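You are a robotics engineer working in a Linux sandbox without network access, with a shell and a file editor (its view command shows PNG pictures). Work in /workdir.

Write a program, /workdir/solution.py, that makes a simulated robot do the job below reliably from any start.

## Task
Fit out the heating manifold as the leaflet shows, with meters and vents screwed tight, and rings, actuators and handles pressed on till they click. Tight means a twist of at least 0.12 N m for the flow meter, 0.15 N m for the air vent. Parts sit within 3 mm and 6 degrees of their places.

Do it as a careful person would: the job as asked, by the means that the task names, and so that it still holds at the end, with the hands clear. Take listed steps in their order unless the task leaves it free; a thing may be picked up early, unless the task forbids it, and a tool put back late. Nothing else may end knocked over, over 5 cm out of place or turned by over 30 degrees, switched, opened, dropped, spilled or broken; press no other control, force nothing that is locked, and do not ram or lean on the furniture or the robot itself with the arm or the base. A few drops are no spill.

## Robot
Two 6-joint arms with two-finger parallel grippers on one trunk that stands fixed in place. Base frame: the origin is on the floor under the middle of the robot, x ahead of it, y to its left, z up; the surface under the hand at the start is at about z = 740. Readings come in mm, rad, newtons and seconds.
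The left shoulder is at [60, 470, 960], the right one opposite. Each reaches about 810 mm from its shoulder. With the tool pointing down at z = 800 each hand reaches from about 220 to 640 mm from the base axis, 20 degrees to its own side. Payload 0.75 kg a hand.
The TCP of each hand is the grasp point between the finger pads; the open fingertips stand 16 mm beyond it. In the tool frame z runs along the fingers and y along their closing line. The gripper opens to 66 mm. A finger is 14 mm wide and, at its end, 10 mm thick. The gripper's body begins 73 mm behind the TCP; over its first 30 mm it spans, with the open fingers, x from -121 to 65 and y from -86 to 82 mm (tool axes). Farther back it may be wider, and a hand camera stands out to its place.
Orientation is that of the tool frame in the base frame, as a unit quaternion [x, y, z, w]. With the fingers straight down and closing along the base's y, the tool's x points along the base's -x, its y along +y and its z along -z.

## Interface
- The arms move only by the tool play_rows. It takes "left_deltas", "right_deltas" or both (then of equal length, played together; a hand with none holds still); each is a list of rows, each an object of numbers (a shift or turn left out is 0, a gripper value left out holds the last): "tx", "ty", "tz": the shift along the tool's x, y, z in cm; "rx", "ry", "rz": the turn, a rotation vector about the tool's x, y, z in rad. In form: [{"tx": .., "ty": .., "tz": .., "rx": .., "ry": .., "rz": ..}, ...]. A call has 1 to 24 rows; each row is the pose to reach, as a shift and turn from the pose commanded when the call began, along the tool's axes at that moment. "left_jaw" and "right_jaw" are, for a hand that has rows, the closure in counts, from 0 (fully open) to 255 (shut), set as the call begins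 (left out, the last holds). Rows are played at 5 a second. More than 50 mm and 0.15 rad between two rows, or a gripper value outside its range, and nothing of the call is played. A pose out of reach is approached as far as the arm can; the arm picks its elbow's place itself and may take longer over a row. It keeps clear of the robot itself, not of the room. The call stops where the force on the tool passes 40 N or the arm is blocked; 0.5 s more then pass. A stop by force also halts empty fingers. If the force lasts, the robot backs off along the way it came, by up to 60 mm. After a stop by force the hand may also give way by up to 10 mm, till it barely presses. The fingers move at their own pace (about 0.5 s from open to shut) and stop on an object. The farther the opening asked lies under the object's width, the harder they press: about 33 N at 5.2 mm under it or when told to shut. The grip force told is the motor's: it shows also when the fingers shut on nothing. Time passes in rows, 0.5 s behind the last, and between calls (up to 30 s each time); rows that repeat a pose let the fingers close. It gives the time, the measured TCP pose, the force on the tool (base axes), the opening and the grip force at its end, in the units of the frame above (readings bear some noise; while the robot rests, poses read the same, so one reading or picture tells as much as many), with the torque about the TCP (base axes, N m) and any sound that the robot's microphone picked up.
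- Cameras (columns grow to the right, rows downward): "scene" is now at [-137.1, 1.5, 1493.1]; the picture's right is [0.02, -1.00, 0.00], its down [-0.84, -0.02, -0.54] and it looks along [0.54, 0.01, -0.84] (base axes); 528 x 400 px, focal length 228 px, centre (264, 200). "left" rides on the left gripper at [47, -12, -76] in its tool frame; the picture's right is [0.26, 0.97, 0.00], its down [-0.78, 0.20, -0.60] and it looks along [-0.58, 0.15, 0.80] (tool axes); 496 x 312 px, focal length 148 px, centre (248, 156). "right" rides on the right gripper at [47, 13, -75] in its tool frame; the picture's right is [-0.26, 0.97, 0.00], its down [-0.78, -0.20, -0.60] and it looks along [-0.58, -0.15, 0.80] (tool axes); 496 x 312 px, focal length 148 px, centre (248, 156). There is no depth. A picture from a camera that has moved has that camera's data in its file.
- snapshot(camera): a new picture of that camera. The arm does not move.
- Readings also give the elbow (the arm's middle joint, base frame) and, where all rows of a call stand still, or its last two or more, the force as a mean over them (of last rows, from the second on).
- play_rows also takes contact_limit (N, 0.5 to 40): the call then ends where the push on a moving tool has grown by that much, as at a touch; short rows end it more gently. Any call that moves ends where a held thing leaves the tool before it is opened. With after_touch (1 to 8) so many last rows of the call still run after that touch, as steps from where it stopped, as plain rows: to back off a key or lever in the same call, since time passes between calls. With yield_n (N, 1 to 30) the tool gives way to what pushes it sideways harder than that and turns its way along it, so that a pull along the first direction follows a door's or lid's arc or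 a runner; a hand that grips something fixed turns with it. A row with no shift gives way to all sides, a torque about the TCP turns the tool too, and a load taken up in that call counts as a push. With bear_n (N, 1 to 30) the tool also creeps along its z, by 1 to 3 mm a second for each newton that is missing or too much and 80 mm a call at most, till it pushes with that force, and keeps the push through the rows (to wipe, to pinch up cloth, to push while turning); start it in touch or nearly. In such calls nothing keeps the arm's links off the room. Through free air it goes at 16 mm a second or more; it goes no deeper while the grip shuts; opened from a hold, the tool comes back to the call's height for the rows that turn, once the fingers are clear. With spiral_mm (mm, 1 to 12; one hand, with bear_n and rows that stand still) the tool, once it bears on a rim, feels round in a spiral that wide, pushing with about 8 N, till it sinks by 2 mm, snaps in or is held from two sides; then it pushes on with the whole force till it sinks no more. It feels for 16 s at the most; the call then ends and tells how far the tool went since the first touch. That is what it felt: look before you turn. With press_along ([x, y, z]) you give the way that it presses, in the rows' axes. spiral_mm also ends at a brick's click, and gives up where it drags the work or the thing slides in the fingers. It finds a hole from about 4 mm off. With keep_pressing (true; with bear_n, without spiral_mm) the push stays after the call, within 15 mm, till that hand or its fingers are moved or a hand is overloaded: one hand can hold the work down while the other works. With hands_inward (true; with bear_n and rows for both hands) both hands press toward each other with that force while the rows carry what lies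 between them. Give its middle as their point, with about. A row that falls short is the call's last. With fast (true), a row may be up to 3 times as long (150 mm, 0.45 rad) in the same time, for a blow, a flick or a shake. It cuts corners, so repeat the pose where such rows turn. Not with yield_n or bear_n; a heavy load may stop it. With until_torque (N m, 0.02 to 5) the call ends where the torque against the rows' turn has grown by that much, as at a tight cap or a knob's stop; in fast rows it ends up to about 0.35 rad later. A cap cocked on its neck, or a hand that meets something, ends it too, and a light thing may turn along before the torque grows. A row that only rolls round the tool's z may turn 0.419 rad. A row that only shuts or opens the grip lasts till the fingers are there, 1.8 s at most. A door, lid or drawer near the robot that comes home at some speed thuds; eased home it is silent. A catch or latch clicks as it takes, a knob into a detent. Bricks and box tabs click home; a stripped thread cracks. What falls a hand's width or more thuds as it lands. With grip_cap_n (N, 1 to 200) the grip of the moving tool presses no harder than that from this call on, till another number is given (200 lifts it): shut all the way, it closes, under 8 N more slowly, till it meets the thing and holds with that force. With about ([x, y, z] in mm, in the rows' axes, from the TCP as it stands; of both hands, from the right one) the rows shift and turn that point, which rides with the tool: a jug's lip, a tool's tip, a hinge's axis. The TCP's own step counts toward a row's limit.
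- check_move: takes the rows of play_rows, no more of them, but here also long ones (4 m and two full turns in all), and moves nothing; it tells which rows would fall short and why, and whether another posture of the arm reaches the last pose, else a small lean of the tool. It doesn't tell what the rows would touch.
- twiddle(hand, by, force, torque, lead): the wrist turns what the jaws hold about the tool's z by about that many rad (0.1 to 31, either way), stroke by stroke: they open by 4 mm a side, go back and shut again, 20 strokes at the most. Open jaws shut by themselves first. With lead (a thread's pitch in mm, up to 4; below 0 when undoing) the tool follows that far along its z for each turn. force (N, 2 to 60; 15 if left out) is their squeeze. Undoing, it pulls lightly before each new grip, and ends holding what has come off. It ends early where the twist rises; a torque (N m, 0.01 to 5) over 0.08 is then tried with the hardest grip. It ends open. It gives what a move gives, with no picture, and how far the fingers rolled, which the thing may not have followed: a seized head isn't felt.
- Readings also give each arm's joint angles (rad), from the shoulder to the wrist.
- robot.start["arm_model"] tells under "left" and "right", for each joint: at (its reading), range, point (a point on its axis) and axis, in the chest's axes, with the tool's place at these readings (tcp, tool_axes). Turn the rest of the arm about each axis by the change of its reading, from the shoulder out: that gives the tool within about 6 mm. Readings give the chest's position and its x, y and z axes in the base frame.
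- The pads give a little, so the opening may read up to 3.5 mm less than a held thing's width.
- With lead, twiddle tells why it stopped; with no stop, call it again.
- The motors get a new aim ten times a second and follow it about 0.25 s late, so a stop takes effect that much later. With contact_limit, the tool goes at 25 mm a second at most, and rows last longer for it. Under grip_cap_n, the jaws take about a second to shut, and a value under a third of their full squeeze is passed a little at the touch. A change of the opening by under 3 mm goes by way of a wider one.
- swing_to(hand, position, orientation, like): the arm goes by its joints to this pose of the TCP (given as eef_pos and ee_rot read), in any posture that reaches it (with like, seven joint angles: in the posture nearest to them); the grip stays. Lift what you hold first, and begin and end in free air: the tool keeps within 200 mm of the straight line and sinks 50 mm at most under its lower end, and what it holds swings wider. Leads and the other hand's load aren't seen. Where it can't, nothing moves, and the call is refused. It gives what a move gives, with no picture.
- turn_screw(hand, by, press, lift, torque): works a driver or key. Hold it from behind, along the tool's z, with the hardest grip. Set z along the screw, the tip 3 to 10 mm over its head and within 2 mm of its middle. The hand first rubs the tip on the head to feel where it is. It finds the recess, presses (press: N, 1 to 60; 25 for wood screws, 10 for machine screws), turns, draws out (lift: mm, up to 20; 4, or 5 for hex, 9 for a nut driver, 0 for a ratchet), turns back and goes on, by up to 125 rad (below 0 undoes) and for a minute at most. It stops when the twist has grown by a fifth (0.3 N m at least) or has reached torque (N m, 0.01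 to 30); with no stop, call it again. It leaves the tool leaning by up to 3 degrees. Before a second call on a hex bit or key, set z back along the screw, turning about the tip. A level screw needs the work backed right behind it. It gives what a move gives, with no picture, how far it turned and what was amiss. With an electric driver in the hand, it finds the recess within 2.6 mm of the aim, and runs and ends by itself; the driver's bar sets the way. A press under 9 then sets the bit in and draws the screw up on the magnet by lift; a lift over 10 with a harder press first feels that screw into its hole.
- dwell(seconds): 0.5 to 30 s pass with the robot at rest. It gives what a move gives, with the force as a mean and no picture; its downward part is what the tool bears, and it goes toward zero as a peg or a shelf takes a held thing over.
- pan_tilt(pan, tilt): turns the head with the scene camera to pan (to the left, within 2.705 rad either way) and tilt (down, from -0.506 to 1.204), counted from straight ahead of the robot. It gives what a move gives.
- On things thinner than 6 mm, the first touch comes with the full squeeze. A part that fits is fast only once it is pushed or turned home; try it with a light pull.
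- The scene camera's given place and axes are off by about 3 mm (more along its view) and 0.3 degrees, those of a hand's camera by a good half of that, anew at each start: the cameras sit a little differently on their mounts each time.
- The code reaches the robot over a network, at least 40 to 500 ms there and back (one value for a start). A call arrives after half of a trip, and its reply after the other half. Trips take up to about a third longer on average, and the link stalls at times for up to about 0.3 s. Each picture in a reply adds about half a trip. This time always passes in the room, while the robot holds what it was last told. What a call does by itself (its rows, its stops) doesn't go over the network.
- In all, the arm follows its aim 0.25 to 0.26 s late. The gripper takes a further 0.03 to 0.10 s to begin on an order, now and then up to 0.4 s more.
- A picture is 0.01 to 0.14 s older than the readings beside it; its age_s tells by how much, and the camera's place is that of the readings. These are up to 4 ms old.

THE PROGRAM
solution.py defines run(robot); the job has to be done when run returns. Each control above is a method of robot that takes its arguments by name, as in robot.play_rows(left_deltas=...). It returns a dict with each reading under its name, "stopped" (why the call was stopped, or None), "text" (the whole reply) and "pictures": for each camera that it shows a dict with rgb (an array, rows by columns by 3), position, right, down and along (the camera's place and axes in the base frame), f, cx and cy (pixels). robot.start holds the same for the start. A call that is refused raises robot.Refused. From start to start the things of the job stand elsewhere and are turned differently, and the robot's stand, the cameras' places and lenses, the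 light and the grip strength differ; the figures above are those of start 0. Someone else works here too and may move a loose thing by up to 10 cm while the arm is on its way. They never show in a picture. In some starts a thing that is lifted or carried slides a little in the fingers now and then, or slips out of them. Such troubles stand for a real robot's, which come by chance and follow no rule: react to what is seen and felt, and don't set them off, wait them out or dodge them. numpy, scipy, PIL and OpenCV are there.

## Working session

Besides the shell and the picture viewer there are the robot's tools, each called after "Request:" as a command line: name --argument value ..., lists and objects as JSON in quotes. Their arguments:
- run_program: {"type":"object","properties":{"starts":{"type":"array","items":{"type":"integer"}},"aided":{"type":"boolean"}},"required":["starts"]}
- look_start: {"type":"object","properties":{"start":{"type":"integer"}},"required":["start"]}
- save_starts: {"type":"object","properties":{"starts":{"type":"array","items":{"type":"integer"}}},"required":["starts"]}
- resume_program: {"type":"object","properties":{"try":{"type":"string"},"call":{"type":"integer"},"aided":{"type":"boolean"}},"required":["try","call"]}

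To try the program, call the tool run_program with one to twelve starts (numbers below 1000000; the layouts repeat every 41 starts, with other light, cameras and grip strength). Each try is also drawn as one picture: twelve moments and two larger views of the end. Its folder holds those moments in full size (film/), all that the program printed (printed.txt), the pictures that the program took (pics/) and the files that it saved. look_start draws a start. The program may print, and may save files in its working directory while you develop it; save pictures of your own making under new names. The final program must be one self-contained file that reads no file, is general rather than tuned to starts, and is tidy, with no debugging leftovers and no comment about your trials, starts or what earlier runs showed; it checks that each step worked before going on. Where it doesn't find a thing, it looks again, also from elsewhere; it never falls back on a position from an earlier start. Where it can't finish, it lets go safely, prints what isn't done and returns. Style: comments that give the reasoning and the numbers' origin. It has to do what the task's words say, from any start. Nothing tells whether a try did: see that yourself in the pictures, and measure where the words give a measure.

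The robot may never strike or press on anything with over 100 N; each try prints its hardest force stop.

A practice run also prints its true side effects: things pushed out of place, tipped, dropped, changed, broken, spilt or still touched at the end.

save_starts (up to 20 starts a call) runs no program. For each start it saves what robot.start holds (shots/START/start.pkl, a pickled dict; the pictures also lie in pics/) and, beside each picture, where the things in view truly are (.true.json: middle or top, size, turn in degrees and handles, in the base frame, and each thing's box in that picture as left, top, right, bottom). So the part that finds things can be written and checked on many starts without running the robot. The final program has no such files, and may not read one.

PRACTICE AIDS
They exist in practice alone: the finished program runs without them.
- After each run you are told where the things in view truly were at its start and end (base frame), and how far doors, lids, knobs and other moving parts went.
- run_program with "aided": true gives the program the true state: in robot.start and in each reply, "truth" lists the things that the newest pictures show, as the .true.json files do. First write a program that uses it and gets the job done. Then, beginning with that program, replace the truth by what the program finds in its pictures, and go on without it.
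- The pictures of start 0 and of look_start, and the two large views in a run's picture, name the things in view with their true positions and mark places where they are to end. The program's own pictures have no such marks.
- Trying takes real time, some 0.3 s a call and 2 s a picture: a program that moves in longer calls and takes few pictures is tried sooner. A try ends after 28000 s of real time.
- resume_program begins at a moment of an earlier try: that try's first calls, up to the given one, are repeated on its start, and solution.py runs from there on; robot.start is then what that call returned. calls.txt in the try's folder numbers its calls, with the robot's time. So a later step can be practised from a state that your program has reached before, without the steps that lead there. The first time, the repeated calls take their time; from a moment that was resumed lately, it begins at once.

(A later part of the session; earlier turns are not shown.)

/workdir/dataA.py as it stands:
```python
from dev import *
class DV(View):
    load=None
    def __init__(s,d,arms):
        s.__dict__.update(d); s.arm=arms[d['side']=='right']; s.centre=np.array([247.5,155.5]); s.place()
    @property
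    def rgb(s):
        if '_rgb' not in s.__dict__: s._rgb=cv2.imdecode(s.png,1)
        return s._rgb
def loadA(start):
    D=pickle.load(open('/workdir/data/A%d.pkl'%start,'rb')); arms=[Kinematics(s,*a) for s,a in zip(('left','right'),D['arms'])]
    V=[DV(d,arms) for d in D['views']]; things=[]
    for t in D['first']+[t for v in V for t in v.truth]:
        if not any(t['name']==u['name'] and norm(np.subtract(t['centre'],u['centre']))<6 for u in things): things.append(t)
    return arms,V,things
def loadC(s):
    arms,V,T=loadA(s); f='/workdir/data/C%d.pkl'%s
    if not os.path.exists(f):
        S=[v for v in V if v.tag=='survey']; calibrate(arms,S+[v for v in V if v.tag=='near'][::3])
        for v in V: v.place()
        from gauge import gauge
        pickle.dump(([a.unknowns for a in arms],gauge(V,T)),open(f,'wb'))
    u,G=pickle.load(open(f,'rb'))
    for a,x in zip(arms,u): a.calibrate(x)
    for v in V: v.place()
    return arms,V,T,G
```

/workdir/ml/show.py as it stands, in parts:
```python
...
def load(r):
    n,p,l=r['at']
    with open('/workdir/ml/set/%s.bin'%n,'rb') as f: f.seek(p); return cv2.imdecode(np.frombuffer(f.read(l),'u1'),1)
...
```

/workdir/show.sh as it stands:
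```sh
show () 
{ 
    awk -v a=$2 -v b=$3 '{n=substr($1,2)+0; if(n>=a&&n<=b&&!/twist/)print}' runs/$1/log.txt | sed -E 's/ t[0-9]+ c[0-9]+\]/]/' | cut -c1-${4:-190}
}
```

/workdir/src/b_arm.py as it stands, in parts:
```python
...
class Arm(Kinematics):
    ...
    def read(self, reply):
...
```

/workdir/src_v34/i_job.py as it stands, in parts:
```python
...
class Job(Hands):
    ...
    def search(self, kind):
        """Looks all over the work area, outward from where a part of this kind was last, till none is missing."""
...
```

```bash
cd /workdir; . ./show.sh; show 034_start138 478 512 170; sed -n 494,504p runs/034_start138/calls.log | cut -c1-250; echo; show 034_start175 470 512 170;  sed -n 500,508p runs/034_start175/calls.log | cut -c1-250; show 034_start175 650 792 170
```

```text
[478 p64]    aim  marks 6 [ 442.72 -299.43  268.37] w 28.3 slid [0.1 0. ] 0.7 true-est [ 8.   5.5 -0.2] tilt 0 1
[480 p65]    aim  marks 6 [ 442.9  -299.68  268.38] w 28.3 slid [0.1 0.1] 1.0 true-est [ 8.2  5.4 -0.2] tilt 1 0
[483 p65]    over left 54.3 F [-2. -2.  0.] w 28.3 slid [0.1 0.1] 1.0 true-est [ 8.4  5.9 -0.3] tilt 1 0
[484 p65]    stage 45 left 44.8 F [ 1. -0.  1.] w 28.3 slid [0.1 0.1] 1.0 true-est [7.8 6.1 0.2] tilt 1 0
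[485 p65]    stage 9 left 8.3 F [1. 0. 0.] w 28.3 slid [0.1 0.1] 1.0 true-est [7.5 6.  0.7] tilt 1 0
[486 p65]    stage 0 left 0.7 F [-0. -1.  3.] w 28.3 slid [0.1 0.1] 1.0 true-est [8.1 5.9 0.3] tilt 1 0
[487 p65]    push 14 left -0.9 F [-5. -3. 17.] w 28.3 slid [0.1 0.1] 1.0 true-est [7.6 5.5 0.9] tilt 1 1
[487 p65]    release w 28.3 slid [0.1 0.1] 1.0 true-est [7.6 5.5 0.9] tilt 1 1
[490 p65] DONE lock ring on the red bar at 0 [8.1 6.1 0. ] 0
[490 p65] lock ring on the red bar at -50: the left arm goes for the lock ring at [399. 319. 755.]
[502 p67] the lock ring slipped out
[505 p68] looking for a lock ring
494 888.1 play_rows {'left_deltas': 10, 'left_jaw': 0} 66.2 43.3 [394.4, 330.7, 791.9] [338.3, -493.7, 1061.7] [1.1, 0.2, 0.9] [1.8, -0.8, 0.1] 
495 None snapshot {'camera': 'left'}
496 889.8 play_rows {'left_deltas': 3, 'left_jaw': 100} 40.1 43.3 [394.6, 330.6, 790.4] [338.2, -493.7, 1061.7] [-1.3, 0.8, 1.1] [1.7, -0.5, 0.2] 
497 891.0 play_rows {'left_deltas': 3, 'left_jaw': 100} 40.1 43.3 [397.3, 329.2, 792.7] [338.2, -493.7, 1061.7] [-0.5, 0.4, -2.7] [1.9, 0.4, 0.6] 
498 892.3 play_rows {'left_deltas': 3, 'left_jaw': 100} 40.1 43.3 [396.3, 329.1, 793.1] [338.1, -493.8, 1061.6] [1.4, 0.1, -0.6] [0.8, -0.4, 1.0] 
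499 894.2 play_rows {'left_deltas': 6, 'left_jaw': 100} 40.1 43.3 [396.1, 328.8, 763.3] [338.0, -493.8, 1061.6] [-1.3, 0.4, 1.3] [1.4, -0.4, 0.1] 
500 895.3 play_rows {'left_deltas': 1, 'left_jaw': 255} 28.6 43.3 [396.8, 328.4, 763.1] [337.9, -493.9, 1061.6] [-0.8, 0.0, 1.6] [1.7, 0.6, 0.8] 
501 897.0 play_rows {'left_deltas': 5, 'left_jaw': 255} 28.6 43.3 [397.8, 328.7, 786.7] [337.9, -493.9, 1061.6] [1.0, -0.8, -1.3] [1.5, 0.2, 1.2] 
502 899.5 play_rows {'left_deltas': 7, 'left_jaw': 255} 0.0 43.3 [398.0, 330.2, 867.1] [337.8, -493.6, 1061.6] [0.5, 0.0, -0.4] [1.4, -1.4, 0.7] stopped in row 7 (left hand): the held thing left the tool; the commanded pose is now the measured one
503 900.6 play_rows {'left_deltas': 1, 'left_jaw': 224} 8.0 43.3 [398.1, 330.2, 867.1] [337.8, -493.6, 1061.6] [0.3, 0.6, 0.6] [0.5, 0.8, -0.4] heard: thud, thud
504 902.3 play_rows {'left_deltas': 3, 'left_jaw': 0} 65.9 43.3 [398.1, 330.1, 867.1] [337.8, -493.5, 1061.8] [-0.8, -0.2, 0.0] [1.0, 0.2, 0.2] 

[479 p72]    aim  marks 6 [ 449.92 -293.44  268.63] w 28.2 slid [-0.1  0.2] 0.9 true-est [ 0.7 -1.   0.2] tilt 0 1
[481 p73]    aim  marks 5 [ 449.93 -293.38  268.56] w 28.2 slid [-0.3  0.3] 1.1 true-est [ 0.1 -0.9  0.3] tilt 1 0
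[487 p73]    over left 54.0 F [ 3.  1. -0.] w 28.2 slid [-0.3  0.3] 1.1 true-est [ 0.6 -0.3 -0. ] tilt 1 0
[488 p73]    stage 45 left 45.3 F [-0.  1.  0.] w 28.2 slid [-0.3  0.3] 1.1 true-est [ 0.7 -0.8 -0.3] tilt 1 0
[489 p73]    stage 9 left 9.8 F [-0.  0.  1.] w 28.2 slid [-0.3  0.3] 1.1 true-est [ 0.1 -0.2  0.2] tilt 1 0
[490 p73]    stage 0 left 0.9 F [ 0. -0.  2.] w 28.2 slid [-0.3  0.3] 1.1 true-est [ 0.7 -0.1  0.1] tilt 1 0
[491 p73]    push 14 left -0.3 F [-5. -2. 16.] w 28.2 slid [-0.3  0.3] 1.1 true-est [-0.4 -0.   0.3] tilt 1 1
[491 p73]    release w 28.2 slid [-0.3  0.3] 1.1 true-est [-0.4 -0.   0.3] tilt 1 1
[494 p73] DONE lock ring on the red bar at 0 [ 0.1 -0.4  0. ] 0
[494 p73] lock ring on the red bar at -50: the left arm goes for the lock ring at [304. 181. 746.]
[506 p75] the lock ring slipped out
[509 p76] looking for a lock ring
500 None snapshot {'camera': 'left'}
501 962.5 play_rows {'left_deltas': 1, 'left_jaw': 100} 40.2 43.3 [302.5, 183.3, 780.4] [328.5, -499.9, 1058.9] [0.0, 0.4, 0.9] [1.0, -0.6, 0.3] 
502 964.2 play_rows {'left_deltas': 5, 'left_jaw': 100} 40.2 43.3 [302.6, 183.5, 759.6] [328.4, -499.9, 1058.9] [-1.4, 1.8, 2.3] [0.9, 0.0, 0.5] 
503 965.4 play_rows {'left_deltas': 3, 'left_jaw': 100} 40.2 43.3 [304.5, 181.3, 759.4] [328.4, -500.0, 1058.9] [-1.0, 1.7, -0.2] [1.4, 0.3, 1.2] 
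504 966.5 play_rows {'left_deltas': 1, 'left_jaw': 255} 29.0 43.3 [304.6, 179.7, 759.5] [328.3, -500.0, 1058.9] [-0.1, 0.1, 0.9] [0.9, 0.4, 0.2] 
505 968.1 play_rows {'left_deltas': 5, 'left_jaw': 255} 29.0 43.3 [304.1, 180.4, 784.2] [328.2, -500.0, 1058.7] [0.6, 0.0, -2.4] [0.8, 0.7, 0.9] 
506 970.2 play_rows {'left_deltas': 7, 'left_jaw': 255} 0.0 43.3 [304.1, 180.2, 864.5] [328.2, -500.0, 1058.7] [0.5, 0.5, -1.1] [0.6, -0.5, 0.4] 
507 971.2 play_rows {'left_deltas': 1, 'left_jaw': 224} 7.9 43.3 [303.9, 179.4, 865.7] [328.1, -500.1, 1058.8] [-0.5, 0.1, -1.4] [0.1, 0.3, 1.0] 
508 972.9 play_rows {'left_deltas': 3, 'left_jaw': 0} 65.9 43.3 [304.3, 179.4, 866.1] [328.1, -500.1, 1058.8] [1.6, -0.7, -1.4] [1.4, 0.5, 1.0] 
[651 p135] no lock ring could be got at
[661 p139] no lock ring could be got at
[663 p140] lock ring on the red bar at -50: the left arm goes for the lock ring at [304. 204. 755.]
[679 p143]    release w 28.4 slid [-0.  -0.1] 0.0 true-est [ 0.5 -0.7 -0.4] tilt 90 88
[681 p143] lock ring on the red bar at -50: the left arm goes for the lock ring at [408.  98. 769.]
[698 p146]    release w 27.9 slid [0.4 0.2] 3.0 true-est [ 0.3 -0.3  0.3] tilt 179 0
[700 p146] lock ring on the red bar at -50: the right arm goes for the lock ring at [360.  50. 760.]
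[717 p149]    aim  marks 4 [ 449.78 -293.44  268.59] w 28.1 slid [0.  0.3] 0.9 true-est [-0.3  0.2  0. ] tilt 180 1
[719 p150]    aim  marks 5 [ 449.78 -293.53  268.64] w 28.1 slid [0.1 0.2] 0.6 true-est [-0.5  0.2  0.1] tilt 179 0
[721 p150]    over left 53.5 F [ 3.  1. -0.] w 28.1 slid [0.1 0.2] 0.6 true-est [0.2 0.  0.5] tilt 180 0
[722 p150]    stage 45 left 45.1 F [0. 0. 2.] w 28.1 slid [0.1 0.2] 0.6 true-est [-0.2  0.4 -0.1] tilt 180 0
[723 p150]    stage 9 left 11.0 F [1. 0. 1.] w 28.1 slid [0.1 0.2] 0.6 true-est [ 0.  -0.3  0. ] tilt 180 0
[724 p150]    stage 0 left 0.3 F [1. 0. 0.] w 28.1 slid [0.1 0.2] 0.6 true-est [ 0.   0.3 -0.3] tilt 180 0
[725 p150]    push 14 left -0.8 F [-3. -3. 14.] w 28.1 slid [0.1 0.2] 0.6 true-est [-0.6 -0.1  0.8] tilt 180 1
[726 p150]    push 20 left -1.0 F [-6. -5. 20.] w 28.1 slid [0.1 0.2] 0.6 true-est [-0.1 -0.3  1. ] tilt 180 1
[727 p150]    push 26 left -1.8 F [-10.  -6.  27.] w 28.2 slid [0.1 0.2] 0.6 true-est [-0.4 -0.5  1.8] tilt 180 1
[729 p150] the lock ring on the red bar at -50 stuck -2 mm short
[731 p151]    aim  marks 5 [ 449.94 -293.16  268.63] w 28.2 slid [ 0.1 -0.1] 1.3 true-est [-0.1  0.3  0.9] tilt 179 1
[733 p152]    aim  marks 5 [ 449.94 -293.21  268.65] w 28.2 slid [-0. -0.] 1.4 true-est [ 0.2 -0.3  0.4] tilt 179 0
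[735 p152]    over left 53.1 F [-3. -2.  0.] w 28.2 slid [-0. -0.] 1.4 true-est [ 0.  -0.4  0.9] tilt 179 0
[736 p152]    stage 45 left 46.1 F [0. 0. 1.] w 28.2 slid [-0. -0.] 1.4 true-est [-0.1  0.4  0.9] tilt 179 0
[737 p152]    stage 9 left 9.3 F [1. 0. 1.] w 28.2 slid [-0. -0.] 1.4 true-est [0.2 0.3 0.7] tilt 179 0
[738 p152]    stage 0 left 0.1 F [1. 0. 2.] w 28.2 slid [-0. -0.] 1.4 true-est [-0.1 -0.   0.9] tilt 179 0
[739 p152]    push 14 left -1.6 F [-6. -2. 16.] w 28.1 slid [-0. -0.] 1.4 true-est [-0.2 -0.5  1.6] tilt 180 1
[740 p152]    push 20 left -1.7 F [-7. -4. 20.] w 28.1 slid [-0. -0.] 1.4 true-est [-0.4 -0.5  1.7] tilt 180 1
[741 p152]    push 26 left -2.6 F [-12.  -6.  28.] w 28.1 slid [-0. -0.] 1.4 true-est [-0.9 -1.   2.6] tilt 180 1
[743 p152] the lock ring on the red bar at -50 stuck -3 mm short
[748 p153]    release w 28.1 slid [-0.2 -0.7] 1.5 true-est [-0.6 -0.9  1.2] tilt 179 0
[752 p154] lock ring on the red bar at -50: the right arm goes for the lock ring at [347.   6. 760.]
[772 p157]    aim  marks 5 [ 449.91 -293.33  268.59] w 28.0 slid [-0.5 -0.3] 1.6 true-est [ 0.6 -0.8 -0.2] tilt 180 2
[774 p158]    aim  marks 4 [ 450.05 -293.25  268.59] w 28.0 slid [-0.6 -0.2] 0.9 true-est [ 0.7 -0.7  0.4] tilt 179 1
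[780 p158]    over left 54.1 F [ 2.  3. -1.] w 28.0 slid [-0.6 -0.2] 0.9 true-est [ 0.1 -1.  -0.1] tilt 179 0
[781 p158]    stage 45 left 45.8 F [-0.  0.  2.] w 28.0 slid [-0.6 -0.2] 0.9 true-est [ 0.9 -1.1  0.2] tilt 179 0
[782 p158]    stage 9 left 10.6 F [-1.  0.  1.] w 28.0 slid [-0.6 -0.2] 0.9 true-est [ 0.6 -1.  -0.6] tilt 179 0
[783 p158]    stage 0 left 0.5 F [1. 0. 1.] w 28.0 slid [-0.6 -0.2] 0.9 true-est [ 0.1 -0.7 -0.5] tilt 179 0
[784 p158]    push 14 left -0.8 F [-3. -1. 16.] w 28.0 slid [-0.6 -0.2] 0.9 true-est [-0.  -1.   0.8] tilt 180 1
[785 p158]    push 20 left -0.9 F [-6. -3. 21.] w 28.1 slid [-0.6 -0.2] 0.9 true-est [-0.3 -1.1  0.9] tilt 180 1
[786 p158]    push 26 left -1.6 F [-10.  -5.  26.] w 28.1 slid [-0.6 -0.2] 0.9 true-est [-0.2 -1.   1.6] tilt 180 1
[788 p158] the lock ring on the red bar at -50 stuck -2 mm short
[790 p159]    aim  marks 8 [ 449.8  -293.18  268.58] w 28.1 slid [-0.9 -1. ] 3.1 true-est [-0.3 -0.3 -0.3] tilt 179 3
[792 p160]    aim  marks 6 [ 449.81 -293.36  268.59] w 28.0 slid [-0.6  0.9] 0.5 true-est [-0.4 -0.3 -1.3] tilt 178 3
```

```bash
cd /workdir; cat runlib.py | head -40; grep -h "DONE lock ring" runs/0[23]*/log.txt | awk '{print ($NF>90)?"down":"up"}' | sort | uniq -c; grep -l "lock ring.*stuck" runs/0[23]*/log.txt | tr '\n' ' '; grep -H "DONE lock ring" runs/0[23]*/log.txt | awk '$NF>90' | cut -c1-150
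```

```text
import os; os.environ['OMP_NUM_THREADS']=os.environ['OPENBLAS_NUM_THREADS']='1'
from dataA import *
from vis import *
from i_job import *
import glob
NAMES=['flow meter','lock ring','valve insert','valve actuator','air vent','dial thermometer','blue wing handle','red wing handle','inlet cap']
def load_run(name):
    p='/workdir/runs/%s/'%name; arms=[Kinematics(s,a[0],a[1]) for s,a in zip(('left','right'),pickle.load(open(p+'cal.pkl','rb')))]
    for a,c in zip(arms,pickle.load(open(p+'cal.pkl','rb'))): a.calibrate(c[2])
    V=[]
    with open(p+'views.pkl','rb') as f:
        while True:
            try: V.append(DV(pickle.load(f),arms))
            except EOFError: break
    return arms,V
def outline(w,kind,P,col=(255,0,255)):
    for sol in apply(P,kind.solids): cv2.polylines(w.rgb,[cv2.convexHull(np.round(w.project(sol)[0]*16).astype('i'))],True,col,1,cv2.LINE_AA,4)
def text(im,s,y=12): cv2.putText(im,s,(2,y),0,.42,(0,255,255),1); return im
class Off(Job):
    def __init__(s,name,call):
        p='/workdir/runs/%s/ck/'%name; n=max(int(f[:-4]) for f in os.listdir(p) if int(f[:-4])<=call); st=pickle.load(open(p+'%d.pkl'%n,'rb')); s.call=n
        sc=s.scene=Scene(); s.arms=[]
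        for side,(sh,m,u,c,k,j,pk) in zip(('left','right'),st['arms']): a=Kinematics(side,sh,m); a.calibrate(u); a.side,a.q,a.load,a.opening=side,c,None,66; a.tool=a.true(c); s.arms.append(a)
        for t,(f,d) in zip(sc.seats,st['seats']): t.filled,t.done=f,d
        for f,(x,w) in zip((sc.manifold,sc.board),st['fix']): f.state,f.weight=x,w
        sc.table_edge=st['edge']; sc.located=True
        for d in st['things']: t=Thing.__new__(Thing); t.__dict__.update(d); t.scene=sc; t.kind=KINDS[t.mark] if t.mark<PORT else None; sc.things.append(t)
        s.planner=Planner(sc,s.arms)
def plan_image(sc,c,th=None,half=75,size=300):
    H=Heights(sc.solids([th])); k=(np.array(c[:2])-H.CORNER).astype(int); im=np.clip((H.plans[0][k[0]-half:k[0]+half,k[1]-half:k[1]+half]/10-740)*2.5+40,0,255).astype('u1'); im=cv2.cvtColor(cv2.resize(im,(size,size),interpolation=0),cv2.COLOR_GRAY2RGB)
    if th:
        for sol in apply(th.pose,th.kind.solids): cv2.polylines(im,[cv2.convexHull(np.round((sol[:,:2]-c[:2]+half)[:,::-1]*size/2/half).astype('i'))],True,(255,0,255),1)
    return im[::-1,::-1].copy()
def near_views(V,c,n,lo=0,hi=1e9):
    W=[v for v in V if lo<=v.call<=hi and v.shows(c,400) and not v.hides(c)]
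    return sorted(W,key=lambda v:norm(v.eye-c))[:n]
def why(P,sc,th):
    kind=th.kind; H=Heights(sc.solids([th])); g=P.any_grasp[kind]; F=frames_of(kind,th.pose); T=(F[:,None]@g['tool']).reshape(-1,4,4); W=np.tile(g['span'],len(F))
    m=(-T[:,2,2]>np.cos(58*DEG))&(np.abs(T[:,2,1])<.7); T,W=T[m],W[m]; r=np.any([a.reaches(T) for a in P.arms],0); b=H.gap(apply(T,BODY),3)>6; f=H.gap(finger_points(T,W),0)>1.2
    return 'lean %d reach %d body %d fingers %d reach+body %d reach+fingers %d body+fingers %d all %d'%(m.sum(),r.sum(),b.sum(),f.sum(),(r&b).sum(),(r&f).sum(),(b&f).sum(),(r&b&f).sum())
    103 up
runs/034_start175/log.txt 
```

```bash
cd /workdir; python - <<'E'
import glob,re
for f in sorted(glob.glob('runs/0[23]*/log.txt')):
    L=open(f).read().split('\n'); cur=False; seq=[]
    for l in L:
        if 'goes for' in l: cur='goes for the lock ring' in l
        m=re.search(r'release.*tilt (\d+) (\d+)',l)
        if cur and m: seq.append(m.group(1))
        if 'DONE lock' in l: seq.append('D'+l.split()[-1])
    if any(s[0]!='D' and int(s)>20 for s in seq): print(f,' '.join(seq)[:150])
E
grep -h "lock ring" runs/034_start{135,138,228,232}/log.txt | grep goes | cut -c1-140; ls start0/pics; ls *.png | head -30
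```

```text
runs/034_start175/log.txt 0 1 D0 1 1 D0 90 179 179 179 175 175 163 177 178 149 178 179 156
[556 p69 t954 c45] lock ring on the red bar at 50: the left arm goes for the lock ring at [457. 177. 761.]
[580 p72 t1004 c48] lock ring on the red bar at 50: the right arm goes for the lock ring at [360.  14. 760.]
[612 p76 t1067 c51] lock ring on the red bar at 0: the left arm goes for the lock ring at [654. 233. 747.]
[640 p79 t1117 c53] lock ring on the red bar at 0: the right arm goes for the lock ring at [360.  14. 760.]
[670 p83 t1174 c55] lock ring on the red bar at -50: the left arm goes for the lock ring at [312. 269. 754.]
[693 p86 t1218 c56] lock ring on the red bar at -50: the right arm goes for the lock ring at [360.  14. 760.]
[409 p54 t721 c29] lock ring on the red bar at 50: the right arm goes for the lock ring at [386. 102. 761.]
[440 p58 t773 c32] lock ring on the red bar at 0: the left arm goes for the lock ring at [301. 253. 747.]
[458 p61 t814 c34] lock ring on the red bar at 0: the right arm goes for the lock ring at [380.  30. 760.]
[490 p65 t874 c36] lock ring on the red bar at -50: the left arm goes for the lock ring at [399. 319. 755.]
[426 p53 t688 c29] lock ring on the red bar at 50: the right arm goes for the lock ring at [424. -67. 747.]
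[451 p57 t729 c31] lock ring on the red bar at 0: the right arm goes for the lock ring at [315.   5. 755.]
[481 p61 t779 c33] lock ring on the red bar at -50: the left arm goes for the lock ring at [464. 271. 761.]
[503 p64 t824 c34] lock ring on the red bar at -50: the right arm goes for the lock ring at [360.  10. 760.]
[387 p56 t678 c31] lock ring on the red bar at 50: the right arm goes for the lock ring at [300. -49. 747.]
[421 p60 t743 c32] lock ring on the red bar at 0: the right arm goes for the lock ring at [313.  88. 755.]
[454 p64 t797 c34] lock ring on the red bar at -50: the left arm goes for the lock ring at [326. 218. 747.]
[472 p67 t835 c36] lock ring on the red bar at -50: the right arm goes for the lock ring at [360.  -6. 760.]
000_left.json
000_left.png
000_right.json
000_right.png
000_scene.json
000_scene.png
o.png
```

```bash
cd /workdir; . ./show.sh; show 034_start228 451 481 150 | grep -v stage; show 034_start232 421 454 150 | grep -v stage;  show 034_start135 670 725 150 | grep -v stage; cat t68.py
```

```text
[451 p57] DONE lock ring on the red bar at 50 [-3.7  1.3  0. ] 0
[451 p57] lock ring on the red bar at 0: the right arm goes for the lock ring at [315.   5. 755.]
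[470 p60]    aim  marks 8 [ 454.83 -294.21  269.58] w 28.3 slid [-0.5 -0.6] 0.5 true-est [-2.2  0.5 -0.3] tilt 1 1
[472 p61]    aim  marks 8 [ 454.77 -294.01  269.62] w 28.3 slid [-0.5 -0.7] 1.1 true-est [-2.5  1.5 -0.2] tilt 1 2
[474 p61]    over left 55.1 F [ 4.  2. -0.] w 28.3 slid [-0.5 -0.7] 1.1 true-est [-3.3  1.2 -0.1] tilt 2 0
[478 p61]    push 14 left -0.2 F [-4.  0. 17.] w 28.3 slid [-0.5 -0.7] 1.1 true-est [-3.   0.9  0.2] tilt 2 0
[478 p61]    release w 28.3 slid [-0.5 -0.7] 1.1 true-est [-3.   0.9  0.2] tilt 2 0
[481 p61] DONE lock ring on the red bar at 0 [-2.8  1.3  0. ] 0
[481 p61] lock ring on the red bar at -50: the left arm goes for the lock ring at [464. 271. 761.]
[421 p60] DONE lock ring on the red bar at 50 [-12.2  -9.8   0. ] 0
[421 p60] lock ring on the red bar at 0: the right arm goes for the lock ring at [313.  88. 755.]
[440 p63]    aim  marks 5 [ 462.65 -433.48  270.94] w 28.9 slid [-0.2  0.6] 1.6 true-est [-12.3 -10.1  -2.2] tilt 0 2
[442 p64]    aim  marks 4 [ 462.98 -433.35  271.02] w 28.9 slid [-0.3  0. ] 2.2 true-est [-11.7  -8.8  -2.5] tilt 2 0
[449 p64]    over left 56.5 F [-3.  0.  1.] w 28.9 slid [-0.3  0. ] 2.2 true-est [-11.5  -9.7  -2.5] tilt 3 0
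[452 p64]    release w 28.9 slid [-0.3  0. ] 2.2 true-est [-12.3  -9.3  -2.7] tilt 1 0
[454 p64] DONE lock ring on the red bar at 0 [-12.  -10.5   0. ] 0
[454 p64] lock ring on the red bar at -50: the left arm goes for the lock ring at [326. 218. 747.]
[670 p83] DONE lock ring on the red bar at 0 [2.  1.5 0. ] 0
[670 p83] lock ring on the red bar at -50: the left arm goes for the lock ring at [312. 269. 754.]
[691 p86]    release w 29.3 slid [-0.7 -0.6] 1.1 true-est [-0.8  0.9 -0.2] tilt 4 0
[693 p86] lock ring on the red bar at -50: the right arm goes for the lock ring at [360.  14. 760.]
[710 p89]    aim  marks 5 [ 449.2  -294.63  268.79] w 28.8 slid [-0.1  0.2] 0.8 true-est [1.  1.7 0.6] tilt 1 1
[712 p90]    aim  marks 5 [ 449.21 -294.75  268.8 ] w 28.8 slid [-0.1  0.1] 1.0 true-est [0.9 1.8 0.2] tilt 1 0
[721 p90]    over left 55.7 F [-4. -1. -0.] w 28.8 slid [-0.1  0.1] 1.0 true-est [1.3 2.3 0.3] tilt 1 0
[725 p90]    push 14 left -2.9 F [-3. -2. 15.] w 28.8 slid [-0.1  0.1] 1.0 true-est [1.1 1.9 2.9] tilt 0 0
[725 p90]    release w 28.8 slid [-0.1  0.1] 1.0 true-est [1.1 1.9 2.9] tilt 0 0
from runlib import *
import sys
# crops of a true thing: run,kind,lo,hi
ims=[]
for a in sys.argv[1:]:
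    name,k,lo,hi=a.split(','); k=int(k); name=name.replace('_','_start'); arms,V=load_run(name); row=[]
    for v in V:
        if not int(lo)<=v.call<=int(hi): continue
        if v.held and v.held[0]==k: c=(v.tool@v.held[2])[:3,3]
        else:
            T=[t for t in v.truth if t['name']==NAMES[k] and v.shows(np.array(t['centre']),260)]
            if not T: continue
            c=np.array(min(T,key=lambda t:norm(t['centre']-v.tool[:3,3]))['centre'])
        t=min([t for t in v.truth if t['name']==NAMES[k]],key=lambda t:norm(t['centre']-c))
        ray=unit(c-v.eye); d=unit(v.camera[:3,1]-ray*(ray@v.camera[:3,1])); ax=np.column_stack([np.cross(d,ray),d,ray])
        im=chart(v,ax,norm(c-v.eye)*2.2,pixel_grid((-75,-75),(150,150))); row.append(text(im,'%d t%d'%(v.call,t['tilt'])))
    row=row[:8]; ims.append(np.hstack(row+[np.zeros((150,150,3),'u1')]*(8-len(row))))
cv2.imwrite('o.png',np.vstack(ims)[...,::-1])
```

```bash
cd /workdir; grep -H "goes for the lock ring" runs/0[23]*/log.txt | grep -E " (75[3-6]|76[7-9]|770)\.\]" | grep -v 034_start175 | sed -E 's/runs.//; s/.log.txt//; s/lock ring on.*goes//' | cut -c1-100; python t68.py 034_175,1,400,495 034_175,1,663,760 034_175,1,760,860 034_228,1,451,480 034_232,1,421,454
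```

```text
027_start131:[444 p63 t780 c48]  for the lock ring at [486. 273. 755.]
027_start132:[455 p67 t760 c51]  for the lock ring at [536. 371. 754.]
027_start133:[482 p71 t940 c58]  for the lock ring at [311.  71. 755.]
027_start133:[491 p74 t960 c59]  for the lock ring at [311.  72. 754.]
031_start135:[537 p76 t958 c53]  for the lock ring at [312. 269. 754.]
031_start138:[745 p133 t1479 c63]  for the lock ring at [399. 319. 755.]
031_start223:[523 p85 t1052 c60]  for the lock ring at [308. 278. 755.]
031_start228:[383 p57 t687 c37]  for the lock ring at [315.   5. 756.]
031_start228:[390 p60 t702 c38]  for the lock ring at [315.   5. 755.]
031_start228:[397 p63 t716 c39]  for the lock ring at [315.   5. 755.]
031_start228:[405 p66 t732 c41]  for the lock ring at [314.   5. 755.]
031_start228:[413 p69 t749 c42]  for the lock ring at [315.   5. 755.]
031_start228:[421 p72 t766 c43]  for the lock ring at [314.   5. 755.]
031_start228:[429 p75 t782 c44]  for the lock ring at [314.   5. 755.]
031_start228:[436 p78 t796 c46]  for the lock ring at [315.   5. 755.]
031_start228:[444 p81 t812 c47]  for the lock ring at [314.   5. 755.]
031_start228:[451 p84 t827 c48]  for the lock ring at [314.   5. 755.]
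031_start228:[459 p87 t843 c49]  for the lock ring at [314.   5. 755.]
031_start228:[467 p90 t860 c51]  for the lock ring at [315.   5. 755.]
031_start228:[475 p93 t876 c52]  for the lock ring at [314.   5. 755.]
031_start228:[482 p96 t892 c53]  for the lock ring at [315.   5. 755.]
031_start228:[490 p99 t908 c55]  for the lock ring at [315.   5. 755.]
031_start228:[498 p102 t924 c56]  for the lock ring at [315.   5. 755.]
031_start228:[505 p105 t939 c57]  for the lock ring at [315.   5. 755.]
031_start228:[513 p108 t956 c59]  for the lock ring at [315.   5. 755.]
031_start228:[521 p111 t972 c60]  for the lock ring at [314.   5. 755.]
031_start228:[529 p114 t988 c61]  for the lock ring at [315.   5. 755.]
034_start135:[670 p83 t1174 c55]  for the lock ring at [312. 269. 754.]
034_start138:[490 p65 t874 c36]  for the lock ring at [399. 319. 755.]
034_start228:[451 p57 t729 c31]  for the lock ring at [315.   5. 755.]
034_start232:[421 p60 t743 c32]  for the lock ring at [313.  88. 755.]
```

View /workdir/o.png

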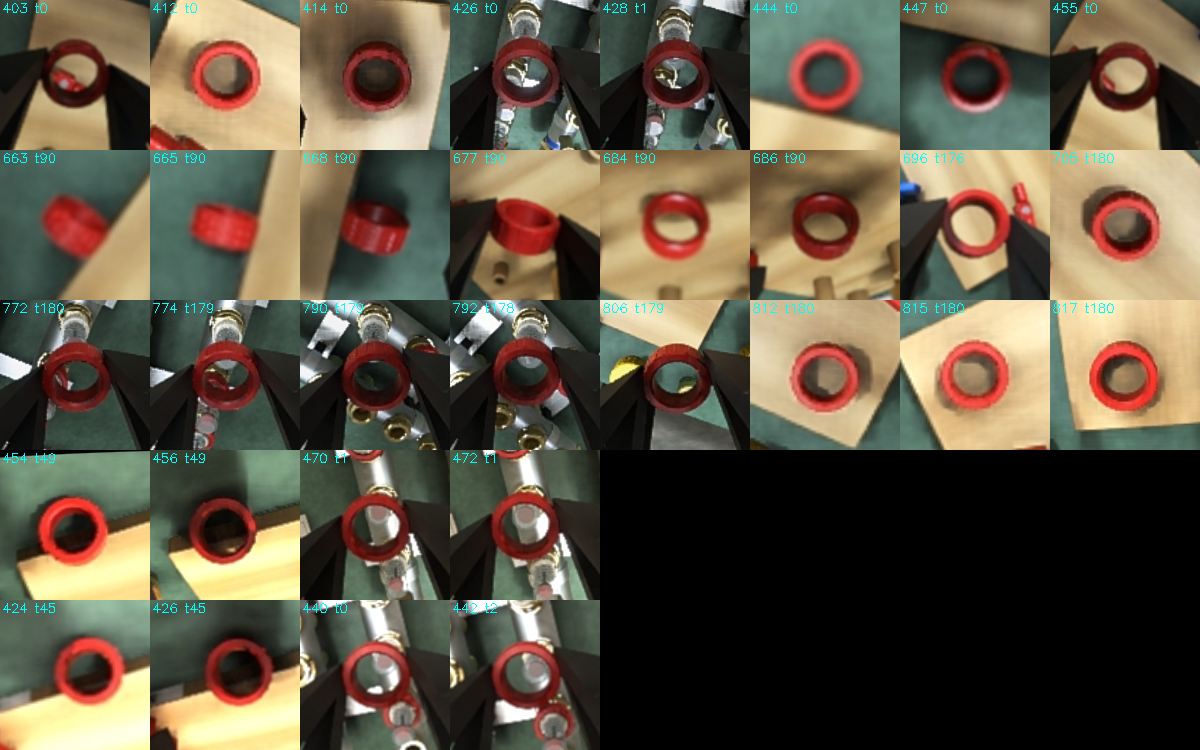

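```bash
cd /workdir; . ./show.sh; show 034_start169 1010 1022 150; show 034_start169 1255 1505 165 | grep -v "^\[1[34].*board"; grep -n "stop" runs/034_start169/calls.log | grep -v "sank\|torque" | cut -c1-60,150-330 | head -8
```

```text
[1017 p132] DONE air vent on the red bar at 100 [ 2.9 -1.4  0. ] 0
[1017 p132] air vent on the blue bar at 100: the right arm goes for the inlet cap at [ 498. -157.  819.]
[1019 p133] the inlet cap isn't where it was
[1021 p134] air vent on the blue bar at 100: the right arm goes for the air vent at [ 567. -122.  756.]
[1260 p163]    aim  marks 3 [ 446.36 -344.36  268.42] w 12.7 slid [0.1 0.1] 0.9 true-est [ 3.1 -0.5 -0.3] tilt 0 1
[1262 p164]    aim  marks 3 [ 446.56 -344.3   268.46] w 12.7 slid [0.1 0.1] 0.4 true-est [ 3.  -0.7 -0.2] tilt 1 0
[1264 p164]    over left 13.8 F [-3. -2.  0.] w 12.7 slid [0.1 0.1] 0.4 true-est [ 2.6 -0.6  0.2] tilt 0 0
[1265 p164]    stage 5 left 7.0 F [1. 0. 1.] w 12.7 slid [0.1 0.1] 0.4 true-est [ 3.4 -0.4 -0. ] tilt 0 0
[1266 p164]    stage 0 left 1.2 F [0. 1. 1.] w 12.7 slid [0.1 0.1] 0.4 true-est [ 3.7 -1.1 -0.2] tilt 0 0
[1267 p164]    push 14 left -0.6 F [-1. -1. 16.] w 12.7 slid [0.1 0.1] 0.4 true-est [ 2.9 -0.3  0.6] tilt 0 1
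[1267 p164]    release w 12.7 slid [0.1 0.1] 0.4 true-est [ 2.9 -0.3  0.6] tilt 0 1
[1270 p164] DONE red handle on the red bar at -153 [ 3.3 -0.3  0. ] 0
[1270 p164] inlet cap on the red bar at -187: the left arm goes for the inlet cap at [292. -99. 750.]
[1301 p167]    release w 37.4 slid [-0.1 -0.1] 0.6 true-est [ 3.7 -0.9  0.1] tilt 90 90
[1303 p167] inlet cap on the red bar at -187: the right arm goes for the inlet cap at [376.  34. 773.]
[1322 p170]    aim  marks 4 [ 445.69 -344.67  268.32] w 37.2 slid [0.1 0. ] 0.8 true-est [ 2.4 -0.5  0.8] tilt 90 90
[1324 p171]    aim  marks 5 [ 445.88 -344.73  268.34] w 37.2 slid [-0.1  0.1] 1.1 true-est [2.2 0.5 1. ] tilt 89 90
[1326 p171]    over, lean 10 right left 23.6 F [ 0.  0. -1.] w 37.2 slid [-0.1  0.1] 1.1 true-est [2.  0.1 0.3] tilt 75 76
[1327 p171]    slide (6.5, -3.5, 0.24434609527920614) left 16.8 F [1. 1. 3.] w 37.2 slid [-0.1  0.1] 1.1 true-est [ 3. -0.  1.] tilt 75 76
[1328 p171]    slide (10, -3, 0) left 6.3 F [-3. -4.  1.] w 37.2 slid [-0.1  0.1] 1.1 true-est [2.3 0.5 0.9] tilt 88 90
[1329 p171]    slide [20.  0.  0.] left -0.2 F [ 6.  6. -2.] w 37.2 slid [-0.1  0.1] 1.1 true-est [ 2.2 -0.   0.4] tilt 89 90
[1329 p171]    release w 37.2 slid [-0.1  0.1] 1.1 true-est [ 2.2 -0.   0.4] tilt 89 90
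[1334 p172]    inspect seen 1.00 out -1.7 sd 0.9 off 0.7 tilt 7 [ 3.9 -0.9  0. ] 90
[1334 p172] DONE inlet cap on the red bar at -187 [ 3.9 -0.9  0. ] 90
[1334 p172] inlet cap on the blue bar at -187: the left arm goes for the inlet cap at [406. 133. 765.]
[1358 p174] the inlet cap slipped out
[1361 p175] looking for a inlet cap
[1365 p176] inlet cap on the blue bar at -187: the left arm goes for the inlet cap at [446.  84. 764.]
[1381 p178] the fingers met something on their way to the inlet cap
[1382 p178] RESURVEY 0 29
[1460 p215] inlet cap on the blue bar at -187: the left arm goes for the inlet cap at [445.  83. 766.]
[1484 p217] the inlet cap slipped out
[1487 p218] looking for a inlet cap
[1490 p219] inlet cap on the blue bar at -187: the left arm goes for the inlet cap at [443. 111. 764.]
[1500 p221] the fingers met something on their way to the inlet cap
[1503 p222] inlet cap on the blue bar at -187: the left arm goes for the inlet cap at [442. 111. 764.]
1358:1358 2457.9 play_rows {'left_deltas': 23, 'left_jaw': 23] stopped in row 15 (left hand): the held thing left the tool; the commanded pose is now the measured one
1484:1484 2685.2 play_rows {'left_deltas': 9, 'left_jaw': 25] stopped in row 3 (left hand): the held thing left the tool; the commanded pose is now the measured one
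1612:1612 2937.4 play_rows {'left_deltas': 9, 'left_jaw': 25] stops so far: 1, the hardest at 45 N stopped in row 6 (left hand): the force on the tool passed its limit at 45 N (the readings are from after the stop); the commanded pose is now
1613:1613 2938.3 swing_to {'hand': 'left'} 38.2 65.8 [358.3,, the hardest at 45 N
1614:1614 2939.4 play_rows {'left_deltas': 1, 'left_jaw': 39-0.4] stops so far: 1, the hardest at 45 N
1615:1615 2941.5 play_rows {'left_deltas': 6, 'left_jaw': 395] stops so far: 1, the hardest at 45 N
1616:1616 2948.3 play_rows {'left_deltas': 23, 'left_jaw': 01] stops so far: 1, the hardest at 45 N
1618:1618 2949.9 play_rows {'left_deltas': 3, 'left_jaw': 0}] stops so far: 1, the hardest at 45 N
```

```bash
cd /workdir; python - <<'E'
import pickle,collections
C=collections.Counter()
for s in range(100,141):
    D=pickle.load(open('data/A%d.pkl'%s,'rb')); seen={}
    for t in D['first']+[t for v in D['views'] for t in v['truth']]:
        seen[(t['name'],round(t['centre'][0]/6),round(t['centre'][1]/6))]=t
    for (n,_,_),t in seen.items():
        if n in('flow meter','lock ring','valve insert','valve actuator','air vent','dial thermometer','blue wing handle','red wing handle','inlet cap') and t['tilt']>5: C[n,int(round(t['tilt']/15)*15)]+=1
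print(sorted(C.items()))
E
```

```text
Traceback (most recent call last):
  File "<stdin>", line 4, in <module>
FileNotFoundError: [Errno 2] No such file or directory: 'data/A126.pkl'
```

```bash
cd /workdir; sed -n 1335,1382p runs/034_start169/calls.log | awk '{printf "%s %s %s ",$1,$2,$3; $1=$2=$3=""; print}' | sed -E "s/'left_//g; s/\{|\}//g; s/deltas': //; s/jaw': //" | sed -E 's/\[[^]]*\]( \[[^]]*\]) \[[^]]*\]( |$)/&/' | cut -c1-135; python t68.py 034_169,8,1334,1460 034_169,8,1460,1620 034_169,8,1620,1700
```

```text
1335 2420.5 play_rows    'right_20, 'right_0 55.5 65.8 [328.9, 494.0, 1057.2] [331.9, -497.6, 1059.9] [-0.5, -0.2, 0.2] [2.5, 0.1, 1.6]
1336 2425.8 play_rows    23, 0 65.9 65.8 [403.2, 203.1, 884.1] [331.4, -497.7, 1059.6] [-0.1, -0.4, 1.1] [1.4, 0.0, 0.7]
1337 2427.3 play_rows    4, 0 65.9 65.8 [399.8, 188.9, 863.0] [331.2, -497.7, 1059.4] [0.9, 0.0, 1.6] [1.0, 0.3, 1.4]
1338 None snapshot    'camera': 'left'
1339 2430.2 play_rows    9, 0 65.9 65.8 [407.4, 148.3, 800.3] [331.1, -497.8, 1059.3] [0.3, 0.6, 1.2] [1.3, -0.1, 1.3]
1340 None snapshot    'camera': 'left'
1341 2432.1 play_rows    3, 66 49.0 65.8 [407.6, 147.4, 798.4] [331.0, -497.8, 1059.3] [-1.4, 0.7, 0.2] [0.7, 0.5, -0.2]
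1342 2433.4 play_rows    3, 66 49.0 65.8 [411.3, 146.0, 800.5] [330.9, -497.8, 1059.3] [-0.3, 0.6, 0.0] [1.2, 0.2, 0.7]
1343 2434.7 play_rows    3, 66 49.0 65.8 [411.1, 145.1, 802.1] [330.8, -497.8, 1059.3] [0.5, -0.8, -0.6] [0.8, -0.1, 1.0]
1344 2436.0 play_rows    3, 66 49.0 65.8 [412.3, 145.5, 801.7] [330.8, -497.9, 1059.2] [-0.8, 0.4, 0.7] [1.4, -0.2, 0.8]
1345 2437.3 play_rows    3, 66 49.0 65.8 [410.2, 146.0, 800.0] [330.7, -497.9, 1059.2] [-2.5, 1.5, 0.7] [0.6, 0.0, 0.2]
1346 2438.6 play_rows    3, 66 49.0 65.8 [412.3, 145.6, 800.7] [330.7, -497.9, 1059.2] [0.7, -0.1, -1.3] [1.7, 0.1, 0.5]
1347 2439.9 play_rows    3, 66 49.0 65.8 [412.6, 145.5, 802.2] [330.7, -497.9, 1059.2] [0.1, 0.0, -1.2] [1.3, 0.8, 0.5]
1348 2441.2 play_rows    3, 66 49.0 65.8 [407.1, 148.0, 801.3] [330.5, -497.9, 1059.4] [0.4, -1.1, -1.7] [0.2, 0.1, 0.0]
1349 2442.9 play_rows    5, 66 49.0 65.8 [408.6, 148.3, 777.6] [330.5, -497.9, 1059.4] [-0.8, 0.7, 2.0] [0.5, 0.9, 0.1]
1350 2444.2 play_rows    3, 66 49.0 65.8 [411.3, 146.4, 779.9] [330.4, -497.9, 1059.4] [-1.4, 0.5, -2.2] [1.4, 0.4, 1.1]
1351 2445.5 play_rows    3, 66 49.0 65.8 [411.4, 145.5, 781.0] [330.4, -498.0, 1059.4] [-0.2, 0.2, -1.0] [-0.1, 0.4, -0.3]
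1352 2446.8 play_rows    3, 66 49.0 65.8 [409.6, 148.7, 779.7] [330.4, -498.0, 1059.4] [2.0, -1.0, -0.6] [0.9, 0.1, -0.7]
1353 2448.1 play_rows    3, 66 49.0 65.8 [410.0, 147.7, 778.8] [330.4, -498.0, 1059.4] [-1.6, 0.7, 1.4] [1.1, 0.4, 0.4]
1354 2449.4 play_rows    3, 66 49.0 65.8 [411.0, 146.8, 778.5] [330.3, -498.0, 1059.4] [-1.8, 1.0, 1.2] [0.0, 0.1, 0.0]
1355 2450.5 play_rows    1, 255 38.2 65.8 [411.4, 146.1, 778.2] [330.3, -498.0, 1059.4] [-9.4, 7.9, 10.6] [1.8, -0.3, -0.6]
1356 2452.2 play_rows    5, 255 38.0 65.8 [402.7, 149.3, 789.6] [330.3, -498.0, 1059.5] [1.1, 0.0, -7.5] [1.0, -0.8, 0.2]
1357 2454.3 play_rows    7, 255 37.7 65.8 [389.8, 151.5, 852.9] [330.2, -497.6, 1059.5] [0.9, -0.4, -10.0] [0.0, 0.5, -1.6]
1358 2457.9 play_rows    23, 255 0.2 65.8 [415.0, 59.0, 873.3] [330.1, -497.7, 1059.7] [2.1, -2.9, -2.2] [0.5, 0.5, 0.3] stopped in row
1359 2459.1 play_rows    1, 223 8.0 65.8 [414.9, 59.5, 873.8] [330.1, -497.7, 1059.6] [1.7, -2.2, -0.6] [0.7, -0.2, 0.7]
1360 2460.8 play_rows    3, 0 66.1 65.8 [414.5, 60.9, 872.7] [330.1, -497.7, 1059.6] [1.7, -2.0, -1.4] [0.6, 0.4, 0.0]
1361 None snapshot    'camera': 'left'
1362 2462.0 swing_to    'hand': 'left' 66.1 65.8 [414.6, 59.7, 874.2] [330.0, -497.7, 1059.6] [-0.3, 0.3, -0.3] [1.3, 0.2, 0.8]
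1363 2467.4 play_rows    23, 0 66.1 65.8 [388.2, 79.1, 897.8] [330.0, -498.0, 1059.4] [-1.8, 1.3, -0.9] [1.0, -0.3, 0.6]
1364 2468.7 play_rows    3, 0 66.1 65.8 [388.4, 78.4, 877.5] [330.0, -498.0, 1059.4] [-0.1, -1.3, 1.0] [1.2, -0.2, -0.2]
1365 None snapshot    'camera': 'left'
1366 2474.6 play_rows    23, 0 66.1 65.8 [409.2, 96.9, 879.7] [329.9, -498.0, 1059.4] [1.6, -3.0, -1.3] [-0.6, -0.5, 0.3]
1367 2477.2 play_rows    10, 0 66.1 65.8 [404.5, 94.3, 858.2] [329.9, -498.1, 1059.4] [0.7, -0.2, 1.5] [0.8, 0.6, 0.4]
1368 None snapshot    'camera': 'left'
1369 2480.1 play_rows    9, 0 66.1 65.8 [438.2, 85.6, 802.4] [329.9, -498.1, 1059.4] [0.7, -1.5, 0.8] [0.5, 0.2, 0.4]
1370 None snapshot    'camera': 'left'
1371 2481.8 play_rows    3, 66 48.9 65.8 [437.9, 87.7, 800.9] [329.9, -498.1, 1059.4] [-1.3, 2.1, 1.0] [0.4, -0.4, 0.5]
1372 2483.1 play_rows    3, 66 48.9 65.8 [439.9, 87.4, 803.5] [329.9, -498.1, 1059.4] [0.4, -0.6, -1.7] [0.5, 0.4, 1.2]
1373 2484.9 play_rows    6, 66 48.6 65.8 [441.3, 86.7, 785.3] [329.9, -498.1, 1059.4] [-4.9, 3.8, 7.8] [0.4, -0.5, 0.3]
1374 2486.2 play_rows    3, 66 48.0 65.8 [441.3, 86.2, 784.3] [329.9, -498.1, 1059.5] [-6.4, 8.5, 13.1] [0.5, 0.5, -0.3]
1375 2487.5 play_rows    3, 66 48.0 65.8 [441.4, 86.2, 784.2] [329.8, -498.1, 1059.5] [-5.3, 6.0, 14.6] [0.6, 0.8, -0.2]
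1376 2488.8 play_rows    3, 66 48.2 65.8 [441.7, 86.1, 784.3] [329.8, -498.1, 1059.5] [-4.9, 4.5, 13.7] [-0.6, 0.0, 0.2]
1377 2490.1 play_rows    3, 66 48.5 65.8 [441.7, 86.3, 784.3] [329.8, -498.1, 1059.5] [-1.9, 3.2, 13.6] [-0.4, 0.3, -0.8]
1378 2491.4 play_rows    3, 66 48.6 65.8 [441.6, 86.4, 784.2] [329.8, -498.2, 1059.5] [-2.2, 3.0, 12.6] [-0.2, -0.5, -0.2]
1379 2492.7 play_rows    3, 66 48.6 65.8 [442.0, 86.4, 784.7] [329.8, -498.2, 1059.5] [-2.5, 3.1, 13.3] [0.2, 0.6, -0.3]
1380 2494.0 play_rows    3, 66 48.7 65.8 [441.8, 86.6, 784.5] [329.8, -498.2, 1059.5] [2.5, 1.5, 12.5] [-0.5, 0.5, 0.0]
1381 2495.3 play_rows    3, 66 49.0 65.8 [441.9, 86.6, 784.8] [329.8, -498.2, 1059.5] [0.1, 0.4, 11.9] [0.7, 0.5, -0.4]
1382 2497.4 play_rows    7, 66 49.0 65.8 [442.1, 84.2, 865.3] [329.8, -498.2, 1059.5] [-0.8, 0.0, -1.1] [-0.3, 0.1, 0.2]
```

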